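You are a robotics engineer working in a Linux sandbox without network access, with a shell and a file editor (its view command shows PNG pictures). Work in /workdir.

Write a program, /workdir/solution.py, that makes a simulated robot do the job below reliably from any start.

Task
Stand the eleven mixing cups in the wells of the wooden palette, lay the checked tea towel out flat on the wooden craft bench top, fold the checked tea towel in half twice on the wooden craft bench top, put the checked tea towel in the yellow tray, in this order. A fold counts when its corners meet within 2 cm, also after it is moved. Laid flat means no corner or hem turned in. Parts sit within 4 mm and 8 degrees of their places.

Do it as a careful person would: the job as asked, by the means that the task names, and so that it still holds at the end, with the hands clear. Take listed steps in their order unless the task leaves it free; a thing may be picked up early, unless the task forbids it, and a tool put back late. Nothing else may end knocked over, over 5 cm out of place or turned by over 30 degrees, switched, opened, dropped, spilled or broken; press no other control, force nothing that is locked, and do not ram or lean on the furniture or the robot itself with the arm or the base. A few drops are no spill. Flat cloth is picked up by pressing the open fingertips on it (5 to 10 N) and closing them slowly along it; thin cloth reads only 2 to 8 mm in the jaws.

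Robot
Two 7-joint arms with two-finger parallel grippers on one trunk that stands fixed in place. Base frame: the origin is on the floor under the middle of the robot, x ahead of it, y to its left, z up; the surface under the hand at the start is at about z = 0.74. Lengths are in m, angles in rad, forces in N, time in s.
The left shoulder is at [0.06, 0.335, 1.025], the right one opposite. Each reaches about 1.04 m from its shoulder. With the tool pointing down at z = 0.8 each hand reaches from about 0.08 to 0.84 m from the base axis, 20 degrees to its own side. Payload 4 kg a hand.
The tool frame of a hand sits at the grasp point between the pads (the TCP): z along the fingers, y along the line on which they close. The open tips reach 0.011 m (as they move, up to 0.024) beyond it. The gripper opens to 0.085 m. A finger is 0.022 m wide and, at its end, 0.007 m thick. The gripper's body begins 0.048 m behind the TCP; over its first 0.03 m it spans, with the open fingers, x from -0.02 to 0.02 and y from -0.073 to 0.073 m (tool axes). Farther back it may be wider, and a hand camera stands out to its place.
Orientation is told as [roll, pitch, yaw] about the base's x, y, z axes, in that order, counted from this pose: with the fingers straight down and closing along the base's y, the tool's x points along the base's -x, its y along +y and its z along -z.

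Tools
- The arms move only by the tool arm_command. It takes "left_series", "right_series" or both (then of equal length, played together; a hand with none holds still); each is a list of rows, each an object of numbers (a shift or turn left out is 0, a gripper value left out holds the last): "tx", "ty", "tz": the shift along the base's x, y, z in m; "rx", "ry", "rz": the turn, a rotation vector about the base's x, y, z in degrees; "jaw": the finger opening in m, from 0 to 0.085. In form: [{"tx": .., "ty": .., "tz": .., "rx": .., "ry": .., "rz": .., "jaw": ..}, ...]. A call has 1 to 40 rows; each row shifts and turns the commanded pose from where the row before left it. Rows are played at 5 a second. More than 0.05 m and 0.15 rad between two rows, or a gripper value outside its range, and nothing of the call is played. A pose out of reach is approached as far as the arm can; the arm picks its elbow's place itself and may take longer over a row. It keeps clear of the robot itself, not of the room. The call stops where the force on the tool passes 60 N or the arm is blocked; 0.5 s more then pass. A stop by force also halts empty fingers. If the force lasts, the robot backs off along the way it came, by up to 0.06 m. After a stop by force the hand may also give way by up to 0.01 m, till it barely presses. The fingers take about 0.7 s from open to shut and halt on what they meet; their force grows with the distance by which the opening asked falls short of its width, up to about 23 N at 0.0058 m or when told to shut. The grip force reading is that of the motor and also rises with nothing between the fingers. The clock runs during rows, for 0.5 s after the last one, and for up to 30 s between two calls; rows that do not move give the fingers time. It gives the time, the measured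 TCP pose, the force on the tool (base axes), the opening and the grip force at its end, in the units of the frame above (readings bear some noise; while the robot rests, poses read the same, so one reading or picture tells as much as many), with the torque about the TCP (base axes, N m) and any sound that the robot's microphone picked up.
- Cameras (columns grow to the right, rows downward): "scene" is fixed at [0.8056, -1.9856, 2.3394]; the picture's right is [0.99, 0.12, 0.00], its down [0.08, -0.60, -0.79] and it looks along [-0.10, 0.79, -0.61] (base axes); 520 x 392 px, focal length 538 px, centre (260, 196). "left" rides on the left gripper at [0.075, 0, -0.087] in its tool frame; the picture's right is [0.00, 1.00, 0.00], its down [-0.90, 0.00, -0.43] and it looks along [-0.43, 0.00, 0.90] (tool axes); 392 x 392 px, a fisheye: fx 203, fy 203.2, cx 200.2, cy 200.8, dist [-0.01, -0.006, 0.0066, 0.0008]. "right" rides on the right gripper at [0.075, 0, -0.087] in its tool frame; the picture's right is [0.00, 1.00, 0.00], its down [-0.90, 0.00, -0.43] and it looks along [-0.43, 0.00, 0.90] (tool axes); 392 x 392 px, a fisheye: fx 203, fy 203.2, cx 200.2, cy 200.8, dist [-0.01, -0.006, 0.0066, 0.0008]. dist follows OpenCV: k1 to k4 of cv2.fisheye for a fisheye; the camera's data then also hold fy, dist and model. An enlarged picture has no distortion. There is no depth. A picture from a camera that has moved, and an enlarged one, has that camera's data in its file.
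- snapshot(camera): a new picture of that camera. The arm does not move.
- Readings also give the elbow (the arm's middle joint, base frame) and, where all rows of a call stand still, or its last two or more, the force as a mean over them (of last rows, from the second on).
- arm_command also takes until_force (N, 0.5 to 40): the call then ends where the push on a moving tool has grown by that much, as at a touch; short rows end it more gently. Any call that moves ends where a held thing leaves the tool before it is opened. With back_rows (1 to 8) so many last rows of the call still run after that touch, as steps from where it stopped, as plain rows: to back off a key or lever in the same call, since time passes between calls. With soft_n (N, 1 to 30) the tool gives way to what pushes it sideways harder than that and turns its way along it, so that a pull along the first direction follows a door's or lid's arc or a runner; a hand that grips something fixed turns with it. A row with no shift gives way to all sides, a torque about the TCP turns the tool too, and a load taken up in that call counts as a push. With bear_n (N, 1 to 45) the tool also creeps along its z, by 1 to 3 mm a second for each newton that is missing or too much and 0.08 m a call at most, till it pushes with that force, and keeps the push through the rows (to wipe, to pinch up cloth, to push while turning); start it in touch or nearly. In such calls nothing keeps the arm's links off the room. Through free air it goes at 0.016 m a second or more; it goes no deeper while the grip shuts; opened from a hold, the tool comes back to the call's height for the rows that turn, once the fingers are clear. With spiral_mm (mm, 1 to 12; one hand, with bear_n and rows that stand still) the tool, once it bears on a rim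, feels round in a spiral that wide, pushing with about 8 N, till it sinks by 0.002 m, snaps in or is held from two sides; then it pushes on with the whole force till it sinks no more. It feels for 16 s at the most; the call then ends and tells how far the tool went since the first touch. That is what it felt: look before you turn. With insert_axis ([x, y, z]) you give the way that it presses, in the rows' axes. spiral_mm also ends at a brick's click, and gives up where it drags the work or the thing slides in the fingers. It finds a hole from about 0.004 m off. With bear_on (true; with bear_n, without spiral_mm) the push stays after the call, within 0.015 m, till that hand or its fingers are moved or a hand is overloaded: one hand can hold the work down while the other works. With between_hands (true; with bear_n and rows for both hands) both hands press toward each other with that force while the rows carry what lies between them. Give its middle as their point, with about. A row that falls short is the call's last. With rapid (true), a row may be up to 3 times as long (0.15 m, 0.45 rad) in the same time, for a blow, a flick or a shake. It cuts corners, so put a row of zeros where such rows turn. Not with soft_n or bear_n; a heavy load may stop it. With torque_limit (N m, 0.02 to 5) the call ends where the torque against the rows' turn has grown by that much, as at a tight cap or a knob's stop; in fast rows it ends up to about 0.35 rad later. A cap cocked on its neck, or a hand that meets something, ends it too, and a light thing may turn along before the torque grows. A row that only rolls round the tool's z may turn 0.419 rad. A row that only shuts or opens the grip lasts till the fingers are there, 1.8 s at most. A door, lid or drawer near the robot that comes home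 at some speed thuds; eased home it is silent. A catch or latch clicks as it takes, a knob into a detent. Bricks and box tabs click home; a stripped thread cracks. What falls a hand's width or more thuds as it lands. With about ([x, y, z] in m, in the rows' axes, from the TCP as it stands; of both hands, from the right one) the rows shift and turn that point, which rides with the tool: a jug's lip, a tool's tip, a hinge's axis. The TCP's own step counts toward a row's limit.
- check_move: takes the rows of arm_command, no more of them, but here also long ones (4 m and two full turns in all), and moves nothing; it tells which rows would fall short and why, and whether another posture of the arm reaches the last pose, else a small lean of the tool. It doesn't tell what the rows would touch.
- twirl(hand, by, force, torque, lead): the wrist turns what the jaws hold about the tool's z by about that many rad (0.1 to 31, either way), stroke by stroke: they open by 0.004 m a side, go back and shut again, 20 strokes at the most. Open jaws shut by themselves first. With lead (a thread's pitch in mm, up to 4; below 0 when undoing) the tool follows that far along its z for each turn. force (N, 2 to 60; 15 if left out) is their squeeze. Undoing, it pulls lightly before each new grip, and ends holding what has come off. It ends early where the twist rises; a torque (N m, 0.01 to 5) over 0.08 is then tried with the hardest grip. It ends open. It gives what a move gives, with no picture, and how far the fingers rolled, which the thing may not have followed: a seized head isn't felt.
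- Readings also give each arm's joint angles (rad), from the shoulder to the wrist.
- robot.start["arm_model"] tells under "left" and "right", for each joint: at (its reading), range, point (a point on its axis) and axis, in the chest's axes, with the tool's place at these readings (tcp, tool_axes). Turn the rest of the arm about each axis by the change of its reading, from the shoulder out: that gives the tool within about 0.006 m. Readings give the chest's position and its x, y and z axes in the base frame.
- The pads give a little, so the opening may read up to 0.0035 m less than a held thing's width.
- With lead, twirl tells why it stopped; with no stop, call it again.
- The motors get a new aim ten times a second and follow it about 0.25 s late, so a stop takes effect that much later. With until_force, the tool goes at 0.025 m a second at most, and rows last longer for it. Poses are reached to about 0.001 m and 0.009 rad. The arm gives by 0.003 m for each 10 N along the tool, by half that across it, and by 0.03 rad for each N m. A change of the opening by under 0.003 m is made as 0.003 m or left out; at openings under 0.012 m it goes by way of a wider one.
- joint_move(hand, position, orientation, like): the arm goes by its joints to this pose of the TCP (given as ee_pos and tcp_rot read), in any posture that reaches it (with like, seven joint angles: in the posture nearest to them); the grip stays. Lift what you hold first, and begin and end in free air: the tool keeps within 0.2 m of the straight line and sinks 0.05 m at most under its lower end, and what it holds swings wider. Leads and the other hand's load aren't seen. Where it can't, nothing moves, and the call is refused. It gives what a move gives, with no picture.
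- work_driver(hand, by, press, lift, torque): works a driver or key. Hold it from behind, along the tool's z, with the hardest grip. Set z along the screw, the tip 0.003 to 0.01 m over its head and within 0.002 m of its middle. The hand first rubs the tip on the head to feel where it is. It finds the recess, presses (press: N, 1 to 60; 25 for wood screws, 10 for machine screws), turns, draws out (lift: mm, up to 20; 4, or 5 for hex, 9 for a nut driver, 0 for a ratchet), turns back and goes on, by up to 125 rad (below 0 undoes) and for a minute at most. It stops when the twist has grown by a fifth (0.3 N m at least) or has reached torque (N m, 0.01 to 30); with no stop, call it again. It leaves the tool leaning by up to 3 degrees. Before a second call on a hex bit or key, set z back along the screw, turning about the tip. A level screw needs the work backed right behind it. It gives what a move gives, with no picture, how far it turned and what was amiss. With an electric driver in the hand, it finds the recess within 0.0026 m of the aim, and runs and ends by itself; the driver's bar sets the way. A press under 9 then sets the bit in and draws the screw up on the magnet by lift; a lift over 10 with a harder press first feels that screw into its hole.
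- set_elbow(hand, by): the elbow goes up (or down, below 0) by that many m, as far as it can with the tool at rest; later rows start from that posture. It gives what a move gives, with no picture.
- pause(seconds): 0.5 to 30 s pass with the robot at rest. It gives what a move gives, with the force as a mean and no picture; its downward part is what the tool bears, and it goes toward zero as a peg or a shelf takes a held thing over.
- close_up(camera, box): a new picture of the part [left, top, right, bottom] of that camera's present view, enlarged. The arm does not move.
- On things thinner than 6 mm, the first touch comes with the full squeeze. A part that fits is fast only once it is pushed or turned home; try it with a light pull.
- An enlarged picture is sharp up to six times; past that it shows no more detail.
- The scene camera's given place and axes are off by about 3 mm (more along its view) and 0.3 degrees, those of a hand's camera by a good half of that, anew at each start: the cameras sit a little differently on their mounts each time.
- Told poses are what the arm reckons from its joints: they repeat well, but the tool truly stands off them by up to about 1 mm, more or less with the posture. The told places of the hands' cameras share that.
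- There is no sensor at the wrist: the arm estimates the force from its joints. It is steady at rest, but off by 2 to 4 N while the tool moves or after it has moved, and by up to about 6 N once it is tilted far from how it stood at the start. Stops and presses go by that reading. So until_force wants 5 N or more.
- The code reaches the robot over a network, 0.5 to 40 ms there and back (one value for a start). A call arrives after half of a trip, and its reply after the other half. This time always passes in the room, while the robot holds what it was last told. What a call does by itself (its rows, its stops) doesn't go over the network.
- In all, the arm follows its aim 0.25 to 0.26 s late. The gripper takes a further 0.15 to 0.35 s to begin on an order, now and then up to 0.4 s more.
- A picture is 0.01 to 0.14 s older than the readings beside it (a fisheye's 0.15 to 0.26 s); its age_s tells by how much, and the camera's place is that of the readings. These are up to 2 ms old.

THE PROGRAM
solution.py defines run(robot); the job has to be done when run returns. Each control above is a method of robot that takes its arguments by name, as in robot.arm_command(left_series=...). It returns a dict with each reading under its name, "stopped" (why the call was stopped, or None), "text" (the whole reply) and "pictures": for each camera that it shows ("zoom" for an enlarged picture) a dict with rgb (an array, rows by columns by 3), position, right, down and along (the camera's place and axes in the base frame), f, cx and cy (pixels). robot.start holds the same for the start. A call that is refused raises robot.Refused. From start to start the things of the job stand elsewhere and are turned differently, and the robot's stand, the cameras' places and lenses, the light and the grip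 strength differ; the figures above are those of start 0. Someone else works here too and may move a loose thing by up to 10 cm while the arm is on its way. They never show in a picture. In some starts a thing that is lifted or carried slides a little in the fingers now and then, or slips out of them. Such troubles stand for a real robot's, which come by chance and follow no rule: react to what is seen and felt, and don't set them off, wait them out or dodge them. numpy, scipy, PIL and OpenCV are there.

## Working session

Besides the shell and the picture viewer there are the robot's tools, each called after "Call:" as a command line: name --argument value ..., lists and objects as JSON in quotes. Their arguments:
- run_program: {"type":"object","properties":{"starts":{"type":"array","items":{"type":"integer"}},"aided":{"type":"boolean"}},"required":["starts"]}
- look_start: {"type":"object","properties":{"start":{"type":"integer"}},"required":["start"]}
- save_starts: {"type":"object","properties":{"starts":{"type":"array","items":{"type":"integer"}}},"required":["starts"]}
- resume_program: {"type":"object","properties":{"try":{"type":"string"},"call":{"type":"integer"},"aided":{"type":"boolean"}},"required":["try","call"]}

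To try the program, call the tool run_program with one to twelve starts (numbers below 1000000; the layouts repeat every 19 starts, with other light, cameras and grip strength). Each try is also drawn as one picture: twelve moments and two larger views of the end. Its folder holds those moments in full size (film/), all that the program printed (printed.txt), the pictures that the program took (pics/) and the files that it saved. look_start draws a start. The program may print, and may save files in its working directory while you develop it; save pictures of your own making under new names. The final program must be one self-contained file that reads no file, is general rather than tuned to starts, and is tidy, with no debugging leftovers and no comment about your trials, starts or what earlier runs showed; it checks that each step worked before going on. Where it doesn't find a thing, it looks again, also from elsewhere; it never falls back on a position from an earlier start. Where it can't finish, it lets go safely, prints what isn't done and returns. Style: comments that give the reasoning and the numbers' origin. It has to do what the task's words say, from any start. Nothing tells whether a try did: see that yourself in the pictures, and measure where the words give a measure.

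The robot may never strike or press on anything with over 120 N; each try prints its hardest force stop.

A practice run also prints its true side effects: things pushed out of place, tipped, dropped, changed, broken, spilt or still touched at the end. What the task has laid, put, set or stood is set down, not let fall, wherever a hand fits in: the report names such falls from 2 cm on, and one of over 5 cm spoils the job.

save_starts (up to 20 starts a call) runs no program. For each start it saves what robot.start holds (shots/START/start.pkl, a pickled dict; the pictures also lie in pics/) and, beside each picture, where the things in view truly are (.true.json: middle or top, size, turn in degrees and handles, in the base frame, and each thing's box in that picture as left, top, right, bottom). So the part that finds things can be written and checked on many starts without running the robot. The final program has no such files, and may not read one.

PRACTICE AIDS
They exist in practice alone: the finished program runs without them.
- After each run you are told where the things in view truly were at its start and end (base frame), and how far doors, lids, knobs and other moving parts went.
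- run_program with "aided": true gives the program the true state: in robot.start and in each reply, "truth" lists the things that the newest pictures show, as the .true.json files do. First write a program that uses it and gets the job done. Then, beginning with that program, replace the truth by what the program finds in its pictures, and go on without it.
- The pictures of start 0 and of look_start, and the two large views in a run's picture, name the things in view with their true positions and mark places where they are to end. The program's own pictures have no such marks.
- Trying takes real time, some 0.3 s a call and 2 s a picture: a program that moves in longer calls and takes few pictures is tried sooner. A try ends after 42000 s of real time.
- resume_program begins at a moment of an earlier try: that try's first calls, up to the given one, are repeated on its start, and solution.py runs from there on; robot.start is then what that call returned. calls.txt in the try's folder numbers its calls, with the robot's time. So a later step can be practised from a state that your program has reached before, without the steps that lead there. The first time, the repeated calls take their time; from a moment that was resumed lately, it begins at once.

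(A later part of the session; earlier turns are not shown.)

```bash
cd /workdir && cat src/p8*
```

```text
# ----------------------------------------------------------------------------------------
# Spreading and folding
# ----------------------------------------------------------------------------------------

SMOOTHING = 0.07  # rolls out a hem that is tucked under by half of that
FOLD_DRAG = 0.10  # how much further the hands go than the hanging halves are long
PLEAT_HEIGHT = 0.4 * PLEAT_OPENING
PACKET_SIZE = (TOWEL_LENGTH / 2, TOWEL_WIDTH / 2)
FLAT_MISFIT = 0.18  # at a corner; one with its very tip turned in has 0.28 or more
TIME_LIMIT = 2400   # s; the job takes about 850 s, and folding afresh 350 s more


def lies_flat(view, misfit):
    """Whether all of the towel shows, each corner has its pattern and each hem its full length."""
    if not view.is_open:
        return False
    points = np.array([corner.point for corner in view.outer_corners])
    sides = np.sort(np.linalg.norm(np.roll(points, -1, axis=0) - points, axis=1))
    short = np.max(np.repeat([TOWEL_WIDTH, TOWEL_LENGTH], 2) - sides)
    log('sides', view.share, sides, [round(corner.misfit, 2) for corner in view.outer_corners])  # DEV
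    return short < misfit / 20 and max(corner.misfit for corner in view.outer_corners) < misfit


def first_in_reach(hands, options):
    """The first set of grips that the hands can take."""
    return next(filter(hands.can_pinch, options), None)


def hem_grips(hem):
    """The ways to take a hem's ends with the arms uncrossed. For a hem that runs away from the
    robot, the arm on its side of the lane has the most room at the near end."""
    chord, middle = hem.ends[0].point - hem.ends[1].point, hem.ends[0].point + hem.ends[1].point
    order = 1 if chord[1] - 0.3 * np.sign(middle[1]) * chord[0] > 0 else -1
    # A short stretch ends before the corner, so that its second end needs no inset.
    insets = CORNER_INSET, np.clip(hem.length - CORNER_INSET - LEAST_SPAN, 0, CORNER_INSET)
    for step in (order, -order):
        grips = [Grip.on_corner(*hold) for hold in zip(HANDS, hem.ends[::step], insets[::step])]
        apart = grips[0].point - grips[1].point
        if apart[1] > -0.3 * hem.length and np.linalg.norm(apart) > LEAST_SPAN - 0.005:
            yield grips


def way_to_lay(grips):
    """The way that leaves the same side of the towel up, so that the held hem falls forward."""
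    left, right = grips
    return 1 if cross(left.point - right.point, left.inward + right.inward) > 0 else -1


def lay_by_hem(hands, hem, grips, over_edge=False):
    """Hung by one hem, the towel falls open, and it is then drawn on to the bench. All of it
    comes to lie flat but for the hem in the hands."""
    left, right = grips
    way = 1 if over_edge else way_to_lay(grips)
    span = max(np.linalg.norm(left.point - right.point) - 0.004, LEAST_SPAN)
    # Where the hands hold only a part of the hem, the rest needs room beyond its second end.
    rest_side = np.sign((hem.ends[1].point - hem.ends[0].point) @ (left.point - right.point))
    hands.track = hands.lane.place(TOWEL_WIDTH)[1] - rest_side * hem.flat * (TOWEL_LENGTH - hem.length) / 3
    log('== by hem', round(span,3), way, [(g.opening, g.flap) for g in grips])  # DEV
    hands.pinch(grips)
    if left.flap and right.flap:
        hands.hang(way, span)
    else:  # a crumpled end may hide any length of hem
        span = hands.stretch(way)
    depth = TOWEL_WIDTH if span > TOWEL_WIDTH - 0.02 else TOWEL_LENGTH
    if over_edge:
        hands.draw_over_edge(span, depth)
    beyond = depth / 2 + SMOOTHING - max(left.flap, right.flap)
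    hands.lay(way, span, depth, hands.lane.place(depth)[0] + way * beyond)


def lay_afresh(hands, view, misses, mendings):
    """Lay the towel by its best hem within reach, or after a miss by the next best; returns
    whether there is one. If it lay flat but for a corner, it goes over the bench's edge. A
    picture does not tell to which side a tip is turned in, so the sides take turns."""
    options = [(hem, grips) for hem in view.hems[misses % 3:] for grips in hem_grips(hem)]
    if view.is_open:
        options.sort(key=lambda option: (not view.is_whole(option[0]),
                                         way_to_lay(option[1]) != (-1) ** mendings))
    for hem, grips in options:
        if hands.can_pinch(grips):
            lay_by_hem(hands, hem, grips, view.is_open and view.is_whole(hem))
            return True
    return False


def smooth(hands, view, flat):
    """Slide a nearly flat towel by the hem that lies best, so that the opposite one trails and
    rolls out; unlike a pinch, this leaves no crease. Returns whether it could be done."""
    if view.share < 0.62:
        return False
    for hem in view.hems:
        if not hem.flat or abs(hem.ends[0].hems[0][1]) < 0.9:
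            continue
        breadth, depth = (TOWEL_LENGTH, TOWEL_WIDTH)[::1 if hem.length > 6.2 * CHECK else -1]
        along, across = hem.ends[0].hems
        square = np.array([[0, np.sign(along[1])], [np.sign(across[0]), 0]])
        goal = hands.lane.place(depth) - np.array([breadth, depth]) / 2 @ square
        if hem.length < breadth - 0.01:  # it must be laid again, which is easiest where it is
            goal[1] = hem.ends[0].point[1]
        pull = (hem.ends[0].point - goal) @ square[1]
        if flat and pull < 0:
            continue
        if not flat:
            goal -= max(SMOOTHING - 0.01 - pull, 0) * square[1]
        along = unit(hem.ends[1].point - hem.ends[0].point)
        turn = np.transpose([along, unit(across - across @ along * along)]) @ square
        grips = first_in_reach(hands, (
            [replace(grip, travel=goal + (grip.point - hem.ends[0].point) @ turn - grip.point)
             for grip in grips] for grips in hem_grips(hem)))
        if grips and goal[0] > hands.lane.edge_x:
            log('== smooth', round(hem.length/CHECK,1), goal - hem.ends[0].point)  # DEV
            shifts = np.array([grip.travel for grip in grips])
            hands.slide(grips, shifts / 2 - 0.025 * square[0], shifts)
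            return True
    return False


def take_heap(hands, view, misses):
    """By the tip that most likely is a corner, or after a miss by the next best."""
    def merit(tip):
        jut = tip.point - view.centre
        trailed = 0 if untouched else -jut @ hands.drawn
        return 0.3 * tip.real - 0.15 * tip.misfit + np.linalg.norm(jut) + trailed

    log('== unravel', misses)  # DEV
    # The heap as it was found hides its corners up to 6 cm in from its tips. A narrow pinch
    # takes only the top layer, so that the rest can fall open, but it may miss.
    untouched = hands.drawn is None
    opening = PLEAT_OPENING + 0.015 * (misses % 2)
    if not untouched and not misses: opening = dev_choice('tipw')  # DEV
    options = [[Grip.on_tip(hand, tip, unit(view.centre - tip.point), 0.09 if untouched else 0.05, opening)]
               for tip in sorted(view.corners, key=merit, reverse=True)
               for hand in (HANDS if tip.point[1] > view.centre[1] else HANDS[::-1])]
    grips = first_in_reach(hands, options[misses % 6 // 2 * 2:] + options)
    if not grips:
        raise Trouble("no tip of the towel is within reach")
    hands.rest(OTHER[grips[0].hand])
    hands.pinch(grips)


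def unravel(hands):
    """Make the towel in one hand show a hem. Its lowest point is a corner, and stretched
    between the hand and that corner it drops two more corners, with their hems. If it hangs
    too short for two hands, it is put down, to be taken by that corner next."""
    (first,) = hands.held
    start, end = hands.trail(first)
    try:
        tips = hands.look((start + end) / 2, 0.33).corners
    except OutOfSight:
        tips = []
    tips.sort(key=lambda tip: tip.point @ unit(end - start) - 0.05 * tip.real)
    options = [Grip.on_tip(OTHER[first], tip, tip.inward, 0.055 - 0.01 * tip.real) for tip in tips[:2]]
    grips = first_in_reach(hands, ([grip] for grip in options if np.linalg.norm(
        at_height(grip.point, BENCH_Z) - hands.tip(first)) > LEAST_SPAN))
    if grips:
        hands.pinch(grips)
        hands.track = hands.lane.middle[1]
        hands.lay(1, hands.stretch(1), TOWEL_WIDTH, hands.lane.middle[0] + 0.13)
    else:
        log('== short', len(tips))  # DEV
        hands.rest(OTHER[first])
        hands.put_down(first)


def recover(hands):
    """After a failed step, free the hands. Returns whether the towel had to be put down."""
    for hand in sorted(hands.held, key=hands.arms.opening):
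        if hands.arms.opening(hand) < 0.0005 or len(hands.held) == 2 or hands.tip(hand)[2] < BENCH_Z + 0.05:
            hands.let_go([hand])
    hanging = list(hands.held)
    for hand in hanging:
        hands.rest(OTHER[hand])
        hands.put_down(hand)
    for hand in filter(hands.arms.is_flipped, HANDS):
        log('FLIPPED', hand)  # DEV
        hands.arms.go_home(hand)
    return bool(hanging)


def spread(hands):
    """Get the towel flat and into its place, and return the view of it."""
    misses = slides = mendings = 0
    pressed = False
    while hands.arms.time < TIME_LIMIT and misses < 12:
        try:
            if recover(hands):
                misses = 0
            view = hands.look()
            raised = [corner for corner in view.corners
                      if corner.real and view.shortfall(corner.point) > 0.0045]
            if view.is_open and raised and not pressed:
                pressed = True
                for corner in raised:
                    hands.press_tip(corner)
                continue
            # The very tip of a corner may keep a crease that no laying takes out.
            flat = lies_flat(view, FLAT_MISFIT + np.interp(mendings, [0, 5, 8], [0, 0.07, 0.2]))
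            if flat:
                depth = sum(view.box.size) - view.box.leftward[1]
                if np.linalg.norm(view.centre - hands.lane.place(depth)) < 0.03 or slides > 2:
                    return view
            else: dev_budget()  # DEV
            slides += 1
            if (flat or slides <= 1 + view.is_open) and smooth(hands, view, flat):
                continue
            slides, pressed = 0, False
            if not lay_afresh(hands, view, misses, mendings):
                take_heap(hands, view, misses)
                unravel(hands)
            misses, mendings = 0, mendings + view.is_open
        except Trouble as trouble:
            report(trouble)
            misses += 1
    raise Trouble("the towel does not lie flat")


def fold_once(hands, sheet):
    """Lift the towel by the centre line across its length, so that the halves hang against each
    other, and lay them down together: no hem is touched, and the pinched ridge becomes the fold.
    The strip comes to lie from left to right, straight before the robot, where both arms reach
    all of it."""
    inset, tilt, way = 0.04, 20, direction(0)
    ends = np.array([sheet.find((TOWEL_LENGTH / 2, across)) for across in (inset, TOWEL_WIDTH - inset)])
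    line, hanging = ends.mean(axis=0), TOWEL_LENGTH / 2 - PLEAT_HEIGHT
    end = np.array([max(hands.lane.edge_x + 0.025, 0.37) + hanging,
                    max(hands.lane.right_y + TOWEL_WIDTH / 2 + 0.05, -0.025)])
    start = end - (hanging + FOLD_DRAG) * way
    log('== fold 1', round(sheet.view.box.angle), (1000 * (ends - sheet.view.box.centre) @ sheet.axes[0]).round())  # DEV
    lifting = [(line + (0.15 + 0.85 * share) * (start - line), hanging + 0.035, share * tilt, share)
               for share in np.linspace(0, 1, 5)]
    # The way sets out shallow, so that the hems are brushed backwards as they touch and do not buckle.
    laying = [(point, height, tilt) for point, height in (
        (start + 0.02 * way, hanging + 0.006), (start + 0.08 * way, hanging - 0.025),
        (end - 0.05 * way, 0.03), (end - 0.025 * way, 0.012), (end, 0.006))]
    ridge = hands.plan_ridge(ends, PLEAT_OPENING, way, lifting + laying, 1)
    hands.pinch(ridge.grips)
    hands.carry(ridge, lifting)
    hands.carry(ridge, laying)
    hands.leave(way)
    # The half that hung behind lies on top. Counted from its other end, a hem's pattern is reversed.
    senses = [np.sign(direction(bearing(axis) + ridge.turn).sum()) for axis in sheet.axes]
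    strip = replace(sheet, stripes=sheet.stripes * senses, size=sheet.size / (2, 1))
    return strip.seen_in(hands.look(end - (hanging - TOWEL_LENGTH / 4) * way, 0.35, CLOTH_Z + LAYER))


def fold_again(hands, strip):
    """Carry the strip's left end over on to its right end, so that the fold faces the tray. A
    pinch from above would shift one layer against the other. So the inner fingers pin both, and
    the outer ones start on the bare bench and sweep both hems up against them."""
    view, (away, left) = strip.view, strip.axes
    u, v = strip.axes @ (view.edge - view.centre).T
    reach, opening = dev_choice('reach'), 0.05
    pins, goals = [], []
    for place in np.percentile(u, [90, 10]) + [-0.04, dev_choice('inset2')]:
        # Where one layer sticks out at one end, it falls short at the other.
        right_end, left_end = np.percentile(v[np.abs(u - place) < 0.012], [15, 85])
        pin = min(right_end + TOWEL_WIDTH, left_end) - reach
        pins.append(view.centre + place * away + pin * left)
        goals.append(view.centre + place * away + (right_end + left_end - pin + 0.007) * left)
    start, end = np.mean(pins, axis=0), np.mean(goals, axis=0)
    log('== fold 2', pins, goals)  # DEV
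    # On a triangular path the lifted half hangs slack, and does not pull at the other.
    stations = [(start + share * (end - start), height, tilt, share) for share, height, tilt in (
        (0.15, 0.05, -4), (0.5, 0.11, 0), (0.85, 0.055, 5), (1.0, 0.012, 8))]
    ridge = hands.plan_ridge(pins + opening / 2 * left, opening, -left, stations, -1, dev_choice('step'))
    hands.pinch(ridge.grips)
    hands.carry(ridge, stations)
    both_shots(hands.arms, 'over')  # DEV
    hands.leave(-left, 0.0)
    both_shots(hands.arms, 'left')  # DEV
    outward = [unit(grip.point - ridge.middle) for grip in ridge.grips]
    corners = [view.centre + out * (TOWEL_LENGTH / 4 - 0.01) + np.percentile(v, 5) * left for out in outward]
    hands.iron([replace(grip, point=corner + 0.045 * left, opening=0.0, step=0.0, travel=-0.04 * left)
                for grip, corner in zip(ridge.grips, corners)])
    packet = replace(strip, stripes=-strip.stripes, size=strip.size / (1, 2))
    return packet.seen_in(hands.look(view.centre - TOWEL_WIDTH / 4 * left, 0.3, CLOTH_Z + 3 * LAYER))


def put_in_tray(hands, view):
    """Take the folded towel by its last fold and draw it low over the rim of the tray, which
    stands next to it: if it hung, its inner layers could slide out. That fold is a loop 2 cm
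    high, and tilted fingers get under it and over it, where a pinch would shift the layers."""
    way, extent = view.box.leftward
    edge, tilt, opening = view.box.centre + extent / 2 * way, 35, 0.03
    log('== carry')  # DEV
    cosine, sine = direction(tilt)

    def wedge(depth, width, height=0.0):
        """The station with the upper fingertips this far in from the edge, the lower ones on the bench."""
        return edge - (depth - width / 2 * cosine) * way, height + (FINGER_THICKNESS + width / 2) * sine, tilt

    depth = dev_choice('depth3')
    taking = [wedge(0.012, opening, 0.06), wedge(0.012, opening),
              *(wedge(depth, share * opening) for share in (1.0, 0.65, 0.3))]
    end = hands.lane.tray.centre + (PACKET_SIZE[1] / 2 - 0.02) * way
    # Upright hands slacken the upper layers, which then ride on the lowest one.
    drawing = [(taking[-1][0], 0.016, 0), (edge, 0.05, 0), (end - 0.08 * way, 0.05, -5),
               (end - 0.02 * way, 0.03, -15), (end, 0.019, -15)]
    ends = edge + (PACKET_SIZE[0] / 2 - 0.033) * np.outer([1, -1], direction(bearing(way) - 90))
    ridge = hands.plan_ridge(ends, opening, way, taking + drawing, -1)
    hands.clamp(ridge, taking)
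    hands.carry(ridge, drawing[:3]); hand_shot(hands.arms, 'left', 'over', (70, 100, 330, 360)); drawing = drawing[3:]  # DEV
    hands.carry(ridge, drawing)
    hands.leave(way)
```

```bash
cd /workdir && cat src/p9*
```

```text
# ----------------------------------------------------------------------------------------
# The job
# ----------------------------------------------------------------------------------------

STEPS = STAND, SPREAD, FOLD, PUT_AWAY = ("stand the cups in the wells", "lay the towel out flat",
                                         "fold the towel twice", "put the towel in the tray")
LANE_WIDTH = TOWEL_LENGTH + 0.12  # at first there may be as little as 0.26 m
CORNER_GAP = 0.0175  # the 2 cm allowed, less the error of measuring it


class TowelJob:
    """The tray is slid aside to make room for the flat towel, and put back afterwards."""

    def __init__(self, eyes, board, edge_x, done):
        self.eyes, self.done = eyes, done
        eyes.arms.move({"right": resting_pose("right", 90)}, rapid=True)
        tray, _ = find_tray(eyes)
        self.lane = Lane(edge_x, board.corners[:, 1].max(), tray)
        self.hands = ClothHands(eyes, self.lane)
        self.tray_home = tray
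        left_y = max(self.lane.right_y + LANE_WIDTH, TOWEL_WIDTH / 2 + 0.04)
        spare = max(left_y + TRAY_SIZE[1] / 2 - tray.centre[1], 0)
        self.tray_aside = Rectangle(tray.centre + [0, spare], 0.0, TRAY_SIZE)

    def may_start_afresh(self):
        return self.eyes.arms.time < TIME_LIMIT - 500

    def move_tray(self, goal):
        recover(self.hands)
        self.hands.rest("right")
        tray, _ = find_tray(self.eyes, self.lane.tray.centre)
        self.lane.tray = slide_tray(self.eyes, tray, goal)

    def check_folds(self, packet):
        """A fold that is amiss cannot be mended. Only if there is no time to spread the towel
        afresh is it put away as it is."""
        self.done.discard(FOLD)
        log('RESULT est', round(1000 * packet.corner_gap(), 1))  # DEV
        if packet.fills_its_size() and packet.corner_gap() < CORNER_GAP:
            self.done.add(FOLD)
        elif self.may_start_afresh():
            raise Trouble("the corners of the folded towel do not meet")

    def check_in_tray(self, packet):
        tray = self.lane.tray
        packet = packet.seen_in(self.hands.look(tray.centre, 0.3, TRAY_FLOOR_Z + 4 * LAYER))
        log('in tray by', tray.outside(packet.view.edge).max())  # DEV
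        self.check_folds(packet)
        if tray.outside(packet.view.edge).max() > 0:
            raise Trouble("the towel is not all in the tray")

    def put_away(self, packet):
        view = packet.view
        beside = [view.box.centre[0], view.edge[:, 1].max() + 0.09 + TRAY_SIZE[1] / 2]
        self.move_tray(Rectangle(np.array(beside), 0.0, TRAY_SIZE))
        for _ in range(3):
            view = self.hands.look(view.centre, 0.3, CLOTH_Z + 3 * LAYER)
            self.check_folds(packet.seen_in(view))
            try:
                put_in_tray(self.hands, view)
                break
            except Slipped as trouble:
                report(trouble)
                recover(self.hands)
        self.check_in_tray(packet)
        self.move_tray(self.tray_home)
        self.check_in_tray(packet)
        self.done.add(PUT_AWAY)

    def attempt(self):
        self.done -= {SPREAD, FOLD}
        self.move_tray(self.tray_aside)
        view = spread(self.hands)
        log('FLAT')  # DEV
        if lies_flat(view, FLAT_MISFIT + 0.07):
            self.done.add(SPREAD)
        strip = fold_once(self.hands, TopLayer.of_flat(view))
        if not strip.fills_its_size():
            raise Trouble("the corners of the first fold do not meet")
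        packet = fold_again(self.hands, strip)
        self.check_folds(packet)
        self.put_away(packet)

    def do(self):
        for _ in range(10):
            try:
                self.attempt()
                return
            except Trouble as trouble:
                if not self.may_start_afresh():
                    print(f"Leaving the towel, because {trouble}.")
                    break
                report(trouble)
        self.done.discard(FOLD)
        self.move_tray(self.tray_home)


def withdraw(arms):
    """Set down whatever a hand may still hold, let go and clear the bench."""
    for hand in HANDS:
        try:
            if arms.opening(hand) > 0.0005 and arms.readings[f"{hand}_gripper_force"] > 5:
                height = arms.aim[hand][2] - BENCH_Z - tip_length(0.0)
                arms.shift([hand], z=0.01 - height, until_force=8)
                arms.set_jaws([hand], arms.opening(hand) + 0.012)
            arms.shift([hand], z=max(BENCH_Z + 0.2 - arms.aim[hand][2], 0.0))
        except Trouble as trouble:
            print(f"The {hand} hand stays where it is, because {trouble}.")


def run(robot):
    eyes = Eyes(Arms(robot))
    done = set()
    try:
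        for hand in reversed(HANDS):
            eyes.arms.go_home(hand)
            eyes.balance(hand)
        eyes.arms.move({"left": resting_pose("left")}, rapid=True)
        cups = CupJob(eyes)
        cups.do()
        dev_cups_result(eyes, cups)  # DEV
        done.add(STAND)
        towel = TowelJob(eyes, cups.board, cups.edge_x, done)
        DEV['towel'] = towel  # DEV
        towel.do()
        towel.hands.rest("left")
        done.discard(STAND)
        cups.do()  # the swinging towel may have brushed one
        dev_cups_result(eyes, cups)  # DEV
        done.add(STAND)
    except Trouble as trouble:
        print(f"Stopping, because {trouble}.")
        log('STOP', trouble)  # DEV
        withdraw(eyes.arms)
    for step in STEPS:
        print(f"{'Done' if step in done else 'NOT done'}: {step}.")
```

```bash
cd /workdir && cat src/p0* src/p1*
```

```text
"""Stand eleven mixing cups in a palette, then spread, fold and put away a tea towel.

Everything is found with the two hand cameras: the scene camera stands somewhere else at
each start and may see next to nothing. Their pictures are projected onto level planes of
known height, which gives metric top views without any depth.

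Lengths are in m, forces in N and angles in degrees, unless a comment says otherwise.
"""
import itertools
from dataclasses import dataclass, replace
from functools import cached_property

import cv2
import numpy as np
from scipy import ndimage
from scipy.optimize import least_squares, minimize
from scipy.spatial.transform import Rotation

HANDS = ("left", "right")
SIDE = {"left": 1, "right": -1}
OTHER = {"left": "right", "right": "left"}
UP = np.array([0.0, 0.0, 1.0])
BENCH_Z = 0.74  # from the robot's data sheet


class Trouble(Exception):
    """A step did not go as planned; the caller may look again and retry."""


class Slipped(Trouble):
    """What a hand held has left its fingers."""


class OutOfSight(Trouble):
    """A picture does not show what it was taken for."""


def report(trouble):
    print(f"Trying again, because {trouble}.")
    log('TROUBLE', trouble)  # DEV


def unit(vector):
    vector = np.asarray(vector, float)
    return vector / max(np.linalg.norm(vector), 1e-12)


def direction(angle):
    """The level unit vector at this angle from the base's x."""
    return np.array([np.cos(np.radians(angle)), np.sin(np.radians(angle))])


def bearing(vector):
    return float(np.degrees(np.arctan2(vector[1], vector[0])))


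def wrap(angle, about=0.0, period=360.0):
    """The equivalent of an angle that lies nearest to `about`."""
    return about + (angle - about + period / 2) % period - period / 2


def cross(a, b):
    return a[0] * b[1] - a[1] * b[0]


def at_height(xy, z):
    xy = np.asarray(xy, float)[..., :2]
    return np.concatenate([xy, np.full(xy.shape[:-1] + (1,), z)], axis=-1)


def climb(score, start, steps):
    """The parameters near `start` at which a score is highest; `steps` are the first strides."""
    simplex = np.vstack([np.zeros(len(steps)), np.eye(len(steps))])
    best = minimize(lambda x: -score(start + x * steps), simplex[0], method="Nelder-Mead",
                    options={"initial_simplex": simplex, "xatol": 0.03, "fatol": 1.0})
    return start + best.x * steps
# ----------------------------------------------------------------------------------------
# Arms
#
# A pose is [x, y, z, heading, lean about x, lean about y] of the TCP. With no lean the
# fingers point down, the camera sits towards the heading and the jaws close across it.
# The heading is never wrapped, so a path cannot wind the wrist the wrong way round.
# ----------------------------------------------------------------------------------------

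SHOULDER = {hand: np.array([0.06, 0.335 * SIDE[hand], 1.025]) for hand in HANDS}
UPPER_ARM, FOREARM, WRIST_TO_TCP = 0.421, 0.314, 0.310  # between the arm model's joints
WRIST_SPANS = 0.265, 0.722  # shoulder to wrist; the elbow's range allows 0.244 to 0.735
FINGER_WIDTH, FINGER_THICKNESS, JAW_MAX = 0.022, 0.007, 0.085
CAMERA_IN_TOOL = np.array([0.075, 0.0, -0.087])
ROW_KEYS = ("tx", "ty", "tz", "rx", "ry", "rz")
ROW_SHIFT, ROW_TURN, CALL_ROWS = 0.04, 8.3, 40  # inside arm_command's limits


def tip_length(opening):
    """How far the fingertips reach beyond the TCP: they swing on an arc, fitted to the
    data sheet's 0.024 m when shut and 0.011 m when open."""
    return 0.024 - 0.055 + np.sqrt(0.055 ** 2 - (opening / 2 - 0.007) ** 2)


SHUT_TIP = (0.0, 0.0, tip_length(0.0))


def tool_axes(pose):
    lean = Rotation.from_rotvec([pose[4], pose[5], 0.0], degrees=True)
    turn = Rotation.from_euler("z", pose[3], degrees=True)
    return (lean * turn).as_matrix() @ np.diag([1.0, -1.0, -1.0])


def tool_pose(point, heading, lean=0.0, towards=None, offset=(0.0, 0.0, 0.0)):
    """The pose that puts `offset` (tool frame) at `point`, with the fingers swung by `lean`
    from straight down towards a bearing (by default the heading)."""
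    x, y = lean * direction(heading if towards is None else towards)
    pose = np.array([0.0, 0.0, 0.0, heading, y, -x])
    pose[:3] = np.asarray(point, float) - tool_axes(pose) @ np.asarray(offset, float)
    return pose


def pose_of(position, axes, near_heading):
    """The pose that has these tool axes."""
    up = -axes[:, 2]
    lean = unit([-up[1], up[0], 0.0]) * np.arccos(np.clip(up[2], -1.0, 1.0))
    heading = bearing(Rotation.from_rotvec(-lean).apply(axes[:, 0]))
    return np.array([*position, wrap(heading, near_heading), *np.degrees(lean[:2])])


def shifted(pose, x=0.0, y=0.0, z=0.0):
    return pose + np.array([x, y, z, 0.0, 0.0, 0.0])


def azimuth(hand, point):
    """The heading at which the last joint is in the middle of its range."""
    return bearing(np.asarray(point)[:2] - SHOULDER[hand][:2])


def wrist_offset(hand, pose):
    return pose[:3] - WRIST_TO_TCP * tool_axes(pose)[:, 2] - SHOULDER[hand]


def elbow_offset(wrist):
    """Where the elbow is when it points upward; both as seen from the shoulder."""
    span, along = np.linalg.norm(wrist), unit(wrist)
    cosine = min((UPPER_ARM ** 2 + span ** 2 - FOREARM ** 2) / (2 * UPPER_ARM * span), 1.0)
    return UPPER_ARM * (cosine * along + np.sqrt(1 - cosine ** 2) * unit(UP - along[2] * along))


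def wrist_angles(hand, pose):
    """With the elbow up: how far the wrist is bent, and how far its last joint is turned."""
    wrist = wrist_offset(hand, pose)
    x, y, z = unit(wrist - elbow_offset(wrist)) @ tool_axes(pose)
    return bearing((z, np.hypot(x, y))), wrap(bearing((x, y)), pose[3] - azimuth(hand, pose))


def in_reach(hand, pose):
    """Whether elbow and wrist stay short of their ends; the wrist's is at 117 degrees."""
    span = np.linalg.norm(wrist_offset(hand, pose))
    return WRIST_SPANS[0] < span < WRIST_SPANS[1] and wrist_angles(hand, pose)[0] < 109


def clearance(poses):
    """The gap between the two arms, whose own guard lets the cameras touch. Each arm is a
    chain of balls of 0.045 m radius; the one for the camera reaches 0.095 m from the axis."""
    balls = []
    for hand, pose in poses.items():
        wrist = wrist_offset(hand, pose)
        palm, camera = pose[:3] + [[0.0, 0.0, -0.05], [0.05, 0.0, -0.1]] @ tool_axes(pose).T
        joints = [palm, SHOULDER[hand] + wrist, SHOULDER[hand] + elbow_offset(wrist), SHOULDER[hand]]
        balls.append(np.vstack([camera, *(np.linspace(a, b, 12) for a, b in zip(joints, joints[1:]))]))
    return np.linalg.norm(balls[0][:, None] - balls[1], axis=-1).min() - 2 * 0.045


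def drawn_in(hand, pose):
    """The nearest pose that the elbow's range allows: the straight way between two poses in
    reach may leave it."""
    wrist = wrist_offset(hand, pose)
    return shifted(pose, *(unit(wrist) * np.clip(np.linalg.norm(wrist), *WRIST_SPANS) - wrist))


def reaching_pose(hand, point, heading, offset):
    """A pose in free air, leaning away from the shoulder no more than the reach demands."""
    for lean in sorted(range(-40, 65, 5), key=abs):
        pose = tool_pose(point, heading, lean, azimuth(hand, point), offset)
        if in_reach(hand, pose):
            return pose
    raise Trouble(f"the {hand} hand cannot reach {np.round(point, 2)}")


class Arms:
    """Absolute moves on top of arm_command's relative rows."""

    def __init__(self, robot):
        self.robot = robot
        self.readings = robot.start
        self.aim = {}      # the commanded pose, which the robot does not tell
        self.samples = {}  # how many readings that estimate rests on
        self.still = True
        if "t" not in self.readings: self.readings = robot.pause(seconds=0.5)  # DEV
        for hand in HANDS:
            self.resync(hand, 0.0)

    def call(self, control, **arguments):
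        try:
            reply = getattr(self.robot, control)(**arguments)
        except self.robot.Refused as refusal:
            raise Trouble(f"{control} was refused: {refusal}") from refusal
        if "t" in reply:
            self.readings, self.still = reply, control == "pause"
        dev_call(control, arguments, reply)  # DEV
        return reply

    @property
    def time(self):
        return self.readings["t"]

    def opening(self, hand):
        return self.readings[f"{hand}_gripper_width"]

    def force(self, hand):
        return np.array(self.readings[f"{hand}_wrist_force"])

    def pose(self, hand, near_heading=None):
        """The measured pose."""
        told = Rotation.from_euler("xyz", self.readings[f"{hand}_tcp_rot"]).as_matrix()
        return pose_of(self.readings[f"{hand}_ee_pos"], told @ np.diag([-1.0, 1.0, -1.0]),
                       self.aim[hand][3] if near_heading is None else near_heading)

    def resync(self, hand, near_heading=None):
        self.aim[hand] = self.pose(hand, near_heading)
        self.samples[hand] = 0

    def rows(self, paths, shift, turn):
        """Rows through the hands' waypoints, in step, and the pose that each row aims at."""
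        aims = {hand: [self.aim[hand]] for hand in paths}
        for waypoints in zip(*(np.atleast_2d(path) for path in paths.values())):
            legs = [goal - aims[hand][-1] for hand, goal in zip(paths, waypoints)]
            need = max(max(np.linalg.norm(leg[:3]) / shift,
                           (abs(leg[3]) + np.linalg.norm(leg[4:])) / turn) for leg in legs)
            for hand, goal in zip(paths, waypoints):
                poses = np.linspace(aims[hand][-1], goal, int(need) + 2)[1:]
                aims[hand].extend(drawn_in(hand, pose) for pose in poses)
        rows = {hand: [] for hand in paths}
        for hand, poses in aims.items():
            for a, b in zip(poses, poses[1:]):
                swing = Rotation.from_matrix(tool_axes(b) @ tool_axes(a).T)
                values = [*(b - a)[:3], *swing.as_rotvec(degrees=True)]
                rows[hand].append(dict(zip(ROW_KEYS, map(float, values))))
        return rows, aims

    def can_move(self, paths):
        rows, _ = self.rows(paths, 0.3, 45.0)
        reply = self.call("check_move", **{f"{hand}_series": rows[hand] for hand in paths})
        return not any("would fall short" in key for key in reply)

    def move(self, paths, jaw=(), step=ROW_SHIFT, rapid=False, **options):
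        """Take each hand through its waypoints. Returns False if until_force ended the
        move, and raises Trouble if anything else kept a hand from arriving."""
        # Rapid rows turn no faster than others, since that would swing the elbow out.
        rows, aims = self.rows(paths, 2.5 * step if rapid else step, ROW_TURN)
        if rapid:
            options["rapid"] = True
            for hand in paths:
                self.raise_elbow(hand)
        for hand in paths:
            widths = jaw.get(hand, ()) if isinstance(jaw, dict) else jaw
            for row, width in zip(rows[hand], np.atleast_1d(widths)):
                row["jaw"] = float(width)
        for first in range(0, len(next(iter(rows.values()))), CALL_ROWS):
            part = {f"{hand}_series": rows[hand][first:first + CALL_ROWS] for hand in paths}
            reply = self.call("arm_command", **part, **options)
            why = reply["stopped"] or next((f"{key}: {reply[key]}" for key in reply
                                            if "out of reach" in key), None)
            if why:
                for hand in paths:
                    passed = np.array(aims[hand][first:first + CALL_ROWS + 1])[:, 3]
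                    self.resync(hand, (passed.min() + passed.max()) / 2)
                if "as much as was asked" in why:
                    return False
                raise (Slipped if "left the tool" in why else Trouble)(why)
        for hand in paths:
            if "bear_n" in options:  # the tool has crept off the path
                self.samples[hand] = 0
            # Readings scatter by 1 mm about the commanded pose, so they are averaged.
            goal = aims[hand][-1]
            self.samples[hand] = min(self.samples[hand] + 1, 6)
            self.aim[hand] = goal + (self.pose(hand, goal[3]) - goal) / self.samples[hand]
        return True

    def raise_elbow(self, hand):
        """The elbow drifts as the arm picks its own posture, and a wall may stand 0.2 m beside it."""
        upright = SHOULDER[hand] + elbow_offset(wrist_offset(hand, self.pose(hand)))
        if np.linalg.norm(self.readings[f"{hand}_elbow"] - upright) > 0.08:
            log('  elbow', hand, self.readings[f"{hand}_elbow"] - upright)  # DEV
            self.call("set_elbow", hand=hand, by=0.1)

    def shift(self, hands, x=0.0, y=0.0, z=0.0, **options):
        return self.move({hand: shifted(self.aim[hand], x, y, z) for hand in hands}, **options)

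    def set_jaws(self, hands, *widths, **options):
        """One standing row for each of the widths."""
        rows = [{"jaw": float(width)} for width in widths]
        reply = self.call("arm_command", **{f"{hand}_series": rows for hand in hands}, **options)
        if options or reply["stopped"]:
            for hand in hands:
                self.resync(hand)

    def settle(self):
        """Pictures are 0.25 s old, and that long before a move ends the hand is still under way."""
        if not self.still:
            self.call("pause", seconds=0.7)

    def is_flipped(self, hand):
        """Whether the wrist has bent through straight, which turns its range round."""
        return np.cos(self.readings[f"{hand}_joint angles"][4]) < -0.5

    def go_home(self, hand):
        """Into a known posture, elbow up and every rolling joint near the middle of its
        range: the arms may start with the wrist wound almost to either of its ends."""
        self.call("joint_move", hand=hand, position=[0.42, 0.335 * SIDE[hand], 1.08],
                  orientation=[0.0, 0.0, np.pi], like=[0.0, 0.2, 0.0, 1.6, 0.0, 1.3, 0.0])
        self.resync(hand, 0.0)
```

```bash
cd /workdir && cat src/p6*; cat dev/y10.py dev/y7.py dev/y3.py dev/l654.sh dev/ed.py
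```

```text
# ----------------------------------------------------------------------------------------
# Seeing the towel
#
# It measures 8 x 6 checks. A pink stripe runs along two sides of every check, and stripes
# are red where they cross. So one corner has a stripe along both its hems, the opposite
# one along neither, and the other two along one hem each.
# ----------------------------------------------------------------------------------------

CHECK, STRIPE = 0.0488, 0.0145
TOWEL_LENGTH, TOWEL_WIDTH = 8 * CHECK, 6 * CHECK
TOWEL_DIAGONAL = np.hypot(TOWEL_LENGTH, TOWEL_WIDTH)
LAYER = 0.002
CLOTH_Z = BENCH_Z + LAYER
# The pattern's misfit is 0.06 to 0.13 at a flat corner and up to 0.2 at a wavy one. Where a
# fold only looks like a corner, it is 0.22 or more.
REAL_MISFIT = 0.21


def stripe_at(distance):
    """1 on a stripe and 0 off it, at this distance from a striped hem; blurred like a picture."""
    off_middle = np.abs(wrap(distance - STRIPE / 2, period=CHECK))
    return np.clip(0.5 + (STRIPE / 2 - off_middle) / 0.004, 0.0, 1.0)


@dataclass
class Corner:
    """A point that juts out of the towel's outline."""
    point: np.ndarray
    hems: np.ndarray  # unit vectors along its two sides
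    stripes: tuple    # for each, 1 if it sets out across a stripe, and -1 if across white
    misfit: float     # how unlike a real, flat corner it looks

    @property
    def real(self):
        return self.misfit < REAL_MISFIT

    @property
    def inward(self):
        return unit(self.hems.sum(axis=0))

    def facing(self, point):
        """The same corner, with that hem first which leads towards a point."""
        order = 1 if (self.hems[0] - self.hems[1]) @ (point - self.point) > 0 else -1
        return Corner(self.point, self.hems[::order], self.stripes[::order], self.misfit)


@dataclass
class Hem:
    """A stretch of hem by which the towel can be lifted."""
    ends: tuple  # as corners that face each other; the first one is real
    length: float

    @property
    def flat(self):
        return self.ends[1].real


class TowelView(TopView):
    """A top view with the towel picked out."""

    def __init__(self, pictures, low, high, edge_x, z=CLOTH_Z):
        super().__init__(pictures, low, high, z, 0.001)
        usable = self.seen & (self.xy[..., 0] > edge_x)
        usable &= self.brightness > np.median(self.brightness[usable]) - 0.95  # no grippers
        # Wood is no more red than yellow; the squares are by 0.8, or by 0.5 when blurred.
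        squares = opened(usable & (self.redness - self.yellowness > 0.35), 2)
        if self.area(squares) < STRIPE ** 2:
            raise OutOfSight("the towel is not in sight")
        # The cloth next to the red squares shows what its colours are in this light.
        beside = usable & (cv2.dilate(squares.astype(np.uint8), disc(12)) > 0)
        beside &= ~squares
        cloth_level = np.percentile(self.yellowness[beside], 35)
        paleness = np.clip((cloth_level + 0.16 - self.yellowness) / 0.12, 0.0, 1.0)
        pale = usable & (paleness > 0.5)
        pale &= self.redness > np.percentile(self.redness[beside & pale], 15) - 0.17  # not green
        pale = opened(pale | squares, 2)
        self.cloth = ndimage.binary_fill_holes(largest_part(closed(pale, 2), squares))
        self.bare = usable & (paleness < 0.5)
        self.cover = cv2.GaussianBlur(np.float32(~self.bare | self.cloth), (0, 0), 1.5)
        # 0 for white, 1 for pink and 2 for red: the number of stripes at each place.
        white = np.percentile(self.redness[self.cloth], 25)
        self.stripes = np.interp(self.redness - white, [0.0, 0.165, 0.8], [0, 1, 2])
        self.edge = self.outline(self.cloth)
        self.centre = self.xy[self.cloth].mean(axis=0)
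        self.cut_off = self.sample(ndimage.distance_transform_edt(self.seen), self.edge) < 6

    @cached_property
    def corners(self):
        """The sharp points of the outline, those most like a real corner first."""
        edge = ndimage.gaussian_filter1d(self.edge, 2.0, axis=0, mode="wrap")
        ahead, behind = np.roll(edge, -18, axis=0) - edge, np.roll(edge, 18, axis=0) - edge
        angles = np.degrees(np.arctan2(cross(ahead.T, behind.T), (ahead * behind).sum(axis=1)))
        angles %= 360
        sharpest = angles == ndimage.minimum_filter1d(angles, 25, mode="wrap")
        sharpest &= ~self.cut_off
        found = [self.match_corner(edge[i], bearing(ahead[i]), bearing(ahead[i]) + angles[i])
                 for i in np.flatnonzero(sharpest & (angles < max(135, angles.min() + 15)))]
        if not found:
            raise OutOfSight("no tip of the towel shows")
        return sorted(found, key=lambda corner: corner.misfit)

    def shortfall(self, point):
        """How near the outline comes to a point."""
        return np.linalg.norm(self.edge - point, axis=1).min()

    def match_pattern(self, guess, u, v, depth, phase=0.0):
        """Fit a patch of the pattern, and any bare bench beside it, near a guess. Its points
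        lie u and v along the guess's hems, and `depth` inside the cloth's edge."""
        on_cloth, by_hem = depth > 0.002, (depth < 0.01) & (u + v < 0.045) & (depth.min() < 0)
        cover = np.clip(0.5 + depth[by_hem] / 0.004, 0.0, 1.0)
        pattern = stripe_at(guess.stripes[0] * (u + phase)) + stripe_at(guess.stripes[1] * v)

        def placed(fit):
            hems = direction([bearing(hem) for hem in guess.hems] + fit[2:4]).T
            return guess.point + fit[:2], hems

        def misfits(fit):
            point, hems = placed(fit)
            xy = point + (np.stack([u, v], axis=1) * (1 + fit[4:])) @ hems
            return np.concatenate([
                (self.sample(self.stripes, xy) - pattern)[on_cloth] / np.sqrt(on_cloth.sum()),
                (self.sample(self.cover, xy[by_hem]) - cover) / np.sqrt(2 * by_hem.sum() + 1),
                # Cloth shears and wrinkles a little, but hardly stretches.
                [0.4 * hems[0] @ hems[1], *fit[4:]]])

        best = least_squares(misfits, np.zeros(6), x_scale=[0.002, 0.002, 4, 4, 0.05, 0.05],
                             max_nfev=20, ftol=1e-3)
        return Corner(*placed(best.x), guess.stripes, float(np.linalg.norm(best.fun)))

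    def match_corner(self, point, first, second):
        """The kind of corner that best fits a point of the outline whose sides run at these
        bearings."""
        u, v = np.mgrid[-0.009:0.075:0.003, -0.009:0.075:0.003]
        u, v = u[u + v < 0.105], v[u + v < 0.105]
        square = direction((first + second) / 2 + np.array([-45, 45])).T
        corner = min((self.match_pattern(Corner(point, square, stripes, 0), u, v, np.minimum(u, v))
                      for stripes in itertools.product((1, -1), repeat=2)),
                     key=lambda match: match.misfit)
        # The pattern fits a corner whose very tip is turned in, but the outline stops short.
        corner.misfit += 15 * max(self.shortfall(corner.point) - 0.005, 0)
        if not corner.real:
            corner.point, corner.hems = point, direction([first, second]).T
        return corner

    def follow_hem(self, corner):
        """Follow a real corner's first hem, half a check at a time, as far as the pattern fits,
        and yield the stretches that end beside the bare bench. If nothing lies across the hem,
        the one to the crumpled tip at its other end comes last."""
        u, v = (grid.ravel() for grid in np.mgrid[-0.058:-0.003:0.003, 0.003:0.058:0.003])
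        length, stride = 1.5 * CHECK, CHECK / 2
        end = replace(corner, point=corner.point + length * corner.hems[0])
        while length < TOWEL_LENGTH - stride / 2:
            guess = replace(end, point=end.point + stride * end.hems[0])
            match = self.match_pattern(guess, u, v, v, length + stride)
            if match.misfit > 0.3 or np.linalg.norm(match.point - guess.point) > 0.008:
                break
            end, length = match, length + stride
            beside, within = [[-0.005, -0.01], [-0.03, -0.01]], [[-0.006, 0.006]]
            if end.real and self.is_bare(end.point + beside @ end.hems) \
                    and not self.is_bare(end.point + within @ end.hems):
                yield Hem((corner, replace(end, hems=end.hems * [[-1], [1]])), length)
        for tip in self.corners:
            chord = tip.point - corner.point
            distance = np.linalg.norm(chord)
            if not tip.real and length < distance < TOWEL_LENGTH + 0.02 \
                    and chord @ corner.hems[0] > distance * np.cos(np.radians(14)):
                beside = np.linspace(corner.point, tip.point, 10) - 0.02 * corner.hems[1]
                if length > 0.6 * distance or self.is_bare(beside):
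                    yield Hem((corner, tip), distance)

    @cached_property
    def box(self):
        return Rectangle.around(self.edge)

    @cached_property
    def outer_corners(self):
        """The corners nearest to those of the box: near right, far right, far left, near left."""
        points = sorted(self.box.corners, key=lambda point: bearing(point - self.box.centre))
        return [min(self.corners, key=lambda corner, point=point: np.linalg.norm(corner.point - point))
                for point in points]

    @property
    def share(self):
        """How much of the towel's area it covers."""
        return self.area(self.cloth) / (TOWEL_LENGTH * TOWEL_WIDTH)

    @property
    def is_open(self):
        """Whether no more than a small corner can be turned in."""
        return bool(self.share > 0.97)

    def is_bare(self, points):
        return self.sample(self.cover, points).mean() < 0.25

    def is_whole(self, hem):
        end = hem.ends[1]
        return hem.flat and self.is_bare(end.point + [[-0.01, 0.01], [-0.01, 0.03]] @ end.hems)

    @cached_property
    def hems(self):
        """The best first: a whole hem, else the longest; a crumpled end counts against it."""
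        def merit(hem):
            quality = 1 + 2 * self.is_whole(hem) - sum(end.misfit for end in hem.ends)
            return hem.length + CHECK * hem.flat * quality

        found = [hem for corner in self.corners if corner.real for along in corner.hems
                 for hem in self.follow_hem(corner.facing(corner.point + along))]
        return sorted(found, key=merit, reverse=True)


@dataclass
class TopLayer:
    """The uppermost layer of the flat or folded towel. A place on it is counted from one of its
    corners, along the long hem and along the short one."""
    view: TowelView
    axes: np.ndarray
    stripes: np.ndarray  # as those of a corner
    size: np.ndarray

    @classmethod
    def of_flat(cls, view):
        corner = min(view.outer_corners, key=lambda corner: corner.misfit)
        axes = view.box.axes * np.sign(view.box.axes @ (view.centre - corner.point))[:, None]
        stripes = corner.facing(corner.point + axes[0]).stripes
        return cls(view, axes, np.array(stripes), np.array([TOWEL_LENGTH, TOWEL_WIDTH]))

    def seen_in(self, view):
        """The same layer in a new view, with its corner at the near right."""
        left = view.box.leftward[0]
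        return replace(self, view=view, axes=np.array([direction(bearing(left) - 90), left]))

    def find(self, place):
        """Where a place lies, by the phase of the stripes in the check around it. The outline
        alone would be misled by wrinkles, and by lower layers that stick out."""
        view = self.view
        guess = view.centre + (place - self.size / 2) @ self.axes
        local = (view.xy[view.cloth] - guess) @ self.axes.T
        weights = view.stripes[view.cloth] * (np.abs(local).max(axis=1) < CHECK / 2)
        wave = weights @ np.exp(2j * np.pi * (local + place - self.stripes * STRIPE / 2) / CHECK)
        return guess + np.angle(wave) / (2 * np.pi) * CHECK @ self.axes

    def outline(self):
        """That of all layers, as places on this one."""
        places = np.array(list(itertools.product(
            *(np.linspace(0.04, side - 0.04, round(side / CHECK)) for side in self.size))))
        points = at_height([self.find(place) for place in places], 1)
        return at_height(self.view.edge, 1) @ np.linalg.lstsq(points, places, rcond=None)[0]

    def corner_gap(self):
        """How far apart the four corners of the twice folded towel lie. A longer layer shows in
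        the outline. The lowest one may be shorter and hidden, but its corner is the mirror
        image of the top one in the second fold."""
        u, v = self.outline().T
        # A corner ends 1 to 2 mm short of where its hems would meet.
        top, longest = 0.0015 + np.array([(0, 0), (u[v < 0.04].min(), v[u < 0.04].min())])
        on_fold = (v > 0.75 * self.size[1]) & (u > 0.015) & (u < 0.15)
        slope, width = np.polyfit(u[on_fold], v[on_fold], 1)
        mirrored = -slope * TOWEL_WIDTH, 2 * width - TOWEL_WIDTH + 0.01  # the loop takes up 1 cm
        lowest = np.clip(mirrored, longest, (max(u.max() - self.size[0], longest[0]), np.inf))
        log('  layers', (np.array([top, longest, lowest]) * 1000).round().tolist())  # DEV
        return max(np.linalg.norm(a - b) for a, b in itertools.combinations((top, longest, lowest), 2))

    def fills_its_size(self):
        """Layers that miss each other by 2 cm make the towel 1 cm larger if they lie in line,
        and widen the box around it if they lie askew."""
        view = self.view
        sides = np.sqrt(12 * np.linalg.eigvalsh(np.cov(view.xy[view.cloth].T)))  # of a rectangle
        body, box = sides - sorted(self.size), np.sort(view.box.size) - sorted(self.size)
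        dev_gap(view, body, box)  # DEV
        return np.abs(body).max() < 0.009 and box.max() < 0.017
# resume experiments on 036_start654 call 324 (flat towel; edge 0.35, wall near)
def setup(robot):
    global _T0
    _T0=_time.time()
    eyes=Eyes(Arms(robot)); arms=eyes.arms
    eyes.cast={'right':np.array([0.0526,0.0479]),'left':np.array([0.075,0.0863])}
    for h in HANDS: arms.resync(h,-45*SIDE[h]); eyes.snapshot(h)
    job=TowelJob.__new__(TowelJob); job.eyes=eyes; job.done=set()
    job.lane=Lane(0.3494,-0.3435,Rectangle(np.array([0.6143,0.2807]),0,TRAY_SIZE)); job.hands=ClothHands(eyes,job.lane)
    job.tray_home=Rectangle(np.array([0.6142,0.081]),-29.4,TRAY_SIZE); job.tray_aside=job.lane.tray
    DEV['arms']=arms
    return job
def run(robot):
    import traceback
    try: experiment(setup(robot))
    except Exception: log('CRASH',traceback.format_exc()[-700:])
def experiment(job):
    strip=fold_once(job.hands,TopLayer.of_flat(job.hands.look())); log(strip.fills_its_size(),strip.stripes,job.hands.held)
    packet=fold_again(job.hands,strip); job.may_start_afresh=lambda:False; job.check_folds(packet)

# towel only on the layouts with no cup in the lane (starts >= 600), else the whole job
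_run=run
def run(robot):
    import traceback
    DEV['budget']=BUDGET
    try:
        if START>=600 and START%19 in (1,2,4,5,6,8,9,11,16,18):
            eyes=Eyes(Arms(robot))
            for h in HANDS[::-1]: eyes.arms.go_home(h); eyes.balance(h)
            eyes.arms.move({"left": resting_pose("left")}, rapid=True)
            board,view=find_board(eyes)
            DEV['towel']=TowelJob(eyes,board,near_edge(view),set()); DEV['towel'].do()
        else: _run(robot)
        log('DONE')
        while _time.time()-_T0<BUDGET-1000: DEV['towel'].do()
    except OutOfTime: log('END budget')
    except Exception: log('CRASH',traceback.format_exc()); raise
BUDGET=4200

_run=run
def run(robot):
    import traceback
    DEV['budget']=BUDGET
    try:
        _run(robot); log('JOB END')
        while _time.time()-_T0<BUDGET-1800: DEV['towel'].do()
    except OutOfTime: log('END budget')
    except Exception: log('CRASH',traceback.format_exc()); raise
BUDGET=7000
cd /workdir; d=$(ls -d runs/*_start654 | tail -1); date; grep -v "\] look\| tips " $d/log.txt | sed 's/array//g' | cut -c1-230; python3 dev/flow.py ${1:-0.6} $d/v*.jpg
def sub(f,*pairs):
    import glob
    f=glob.glob('/workdir/src/'+f+'*')[0] if not f.startswith('dev') else '/workdir/'+f; s=open(f).read()
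    for a,b in zip(pairs[::2],pairs[1::2]):
        if isinstance(a,tuple):
            assert s.count(a[0])==1,(f,a[0],s.count(a[0])); i=s.index(a[0]); j=s.index(a[1],i+1) if a[1] else len(s); s=s[:i]+b+s[j:]
        else:
            assert s.count(a)==1,(f,a,s.count(a)); s=s.replace(a,b)
    open(f,'w').write(s)
```

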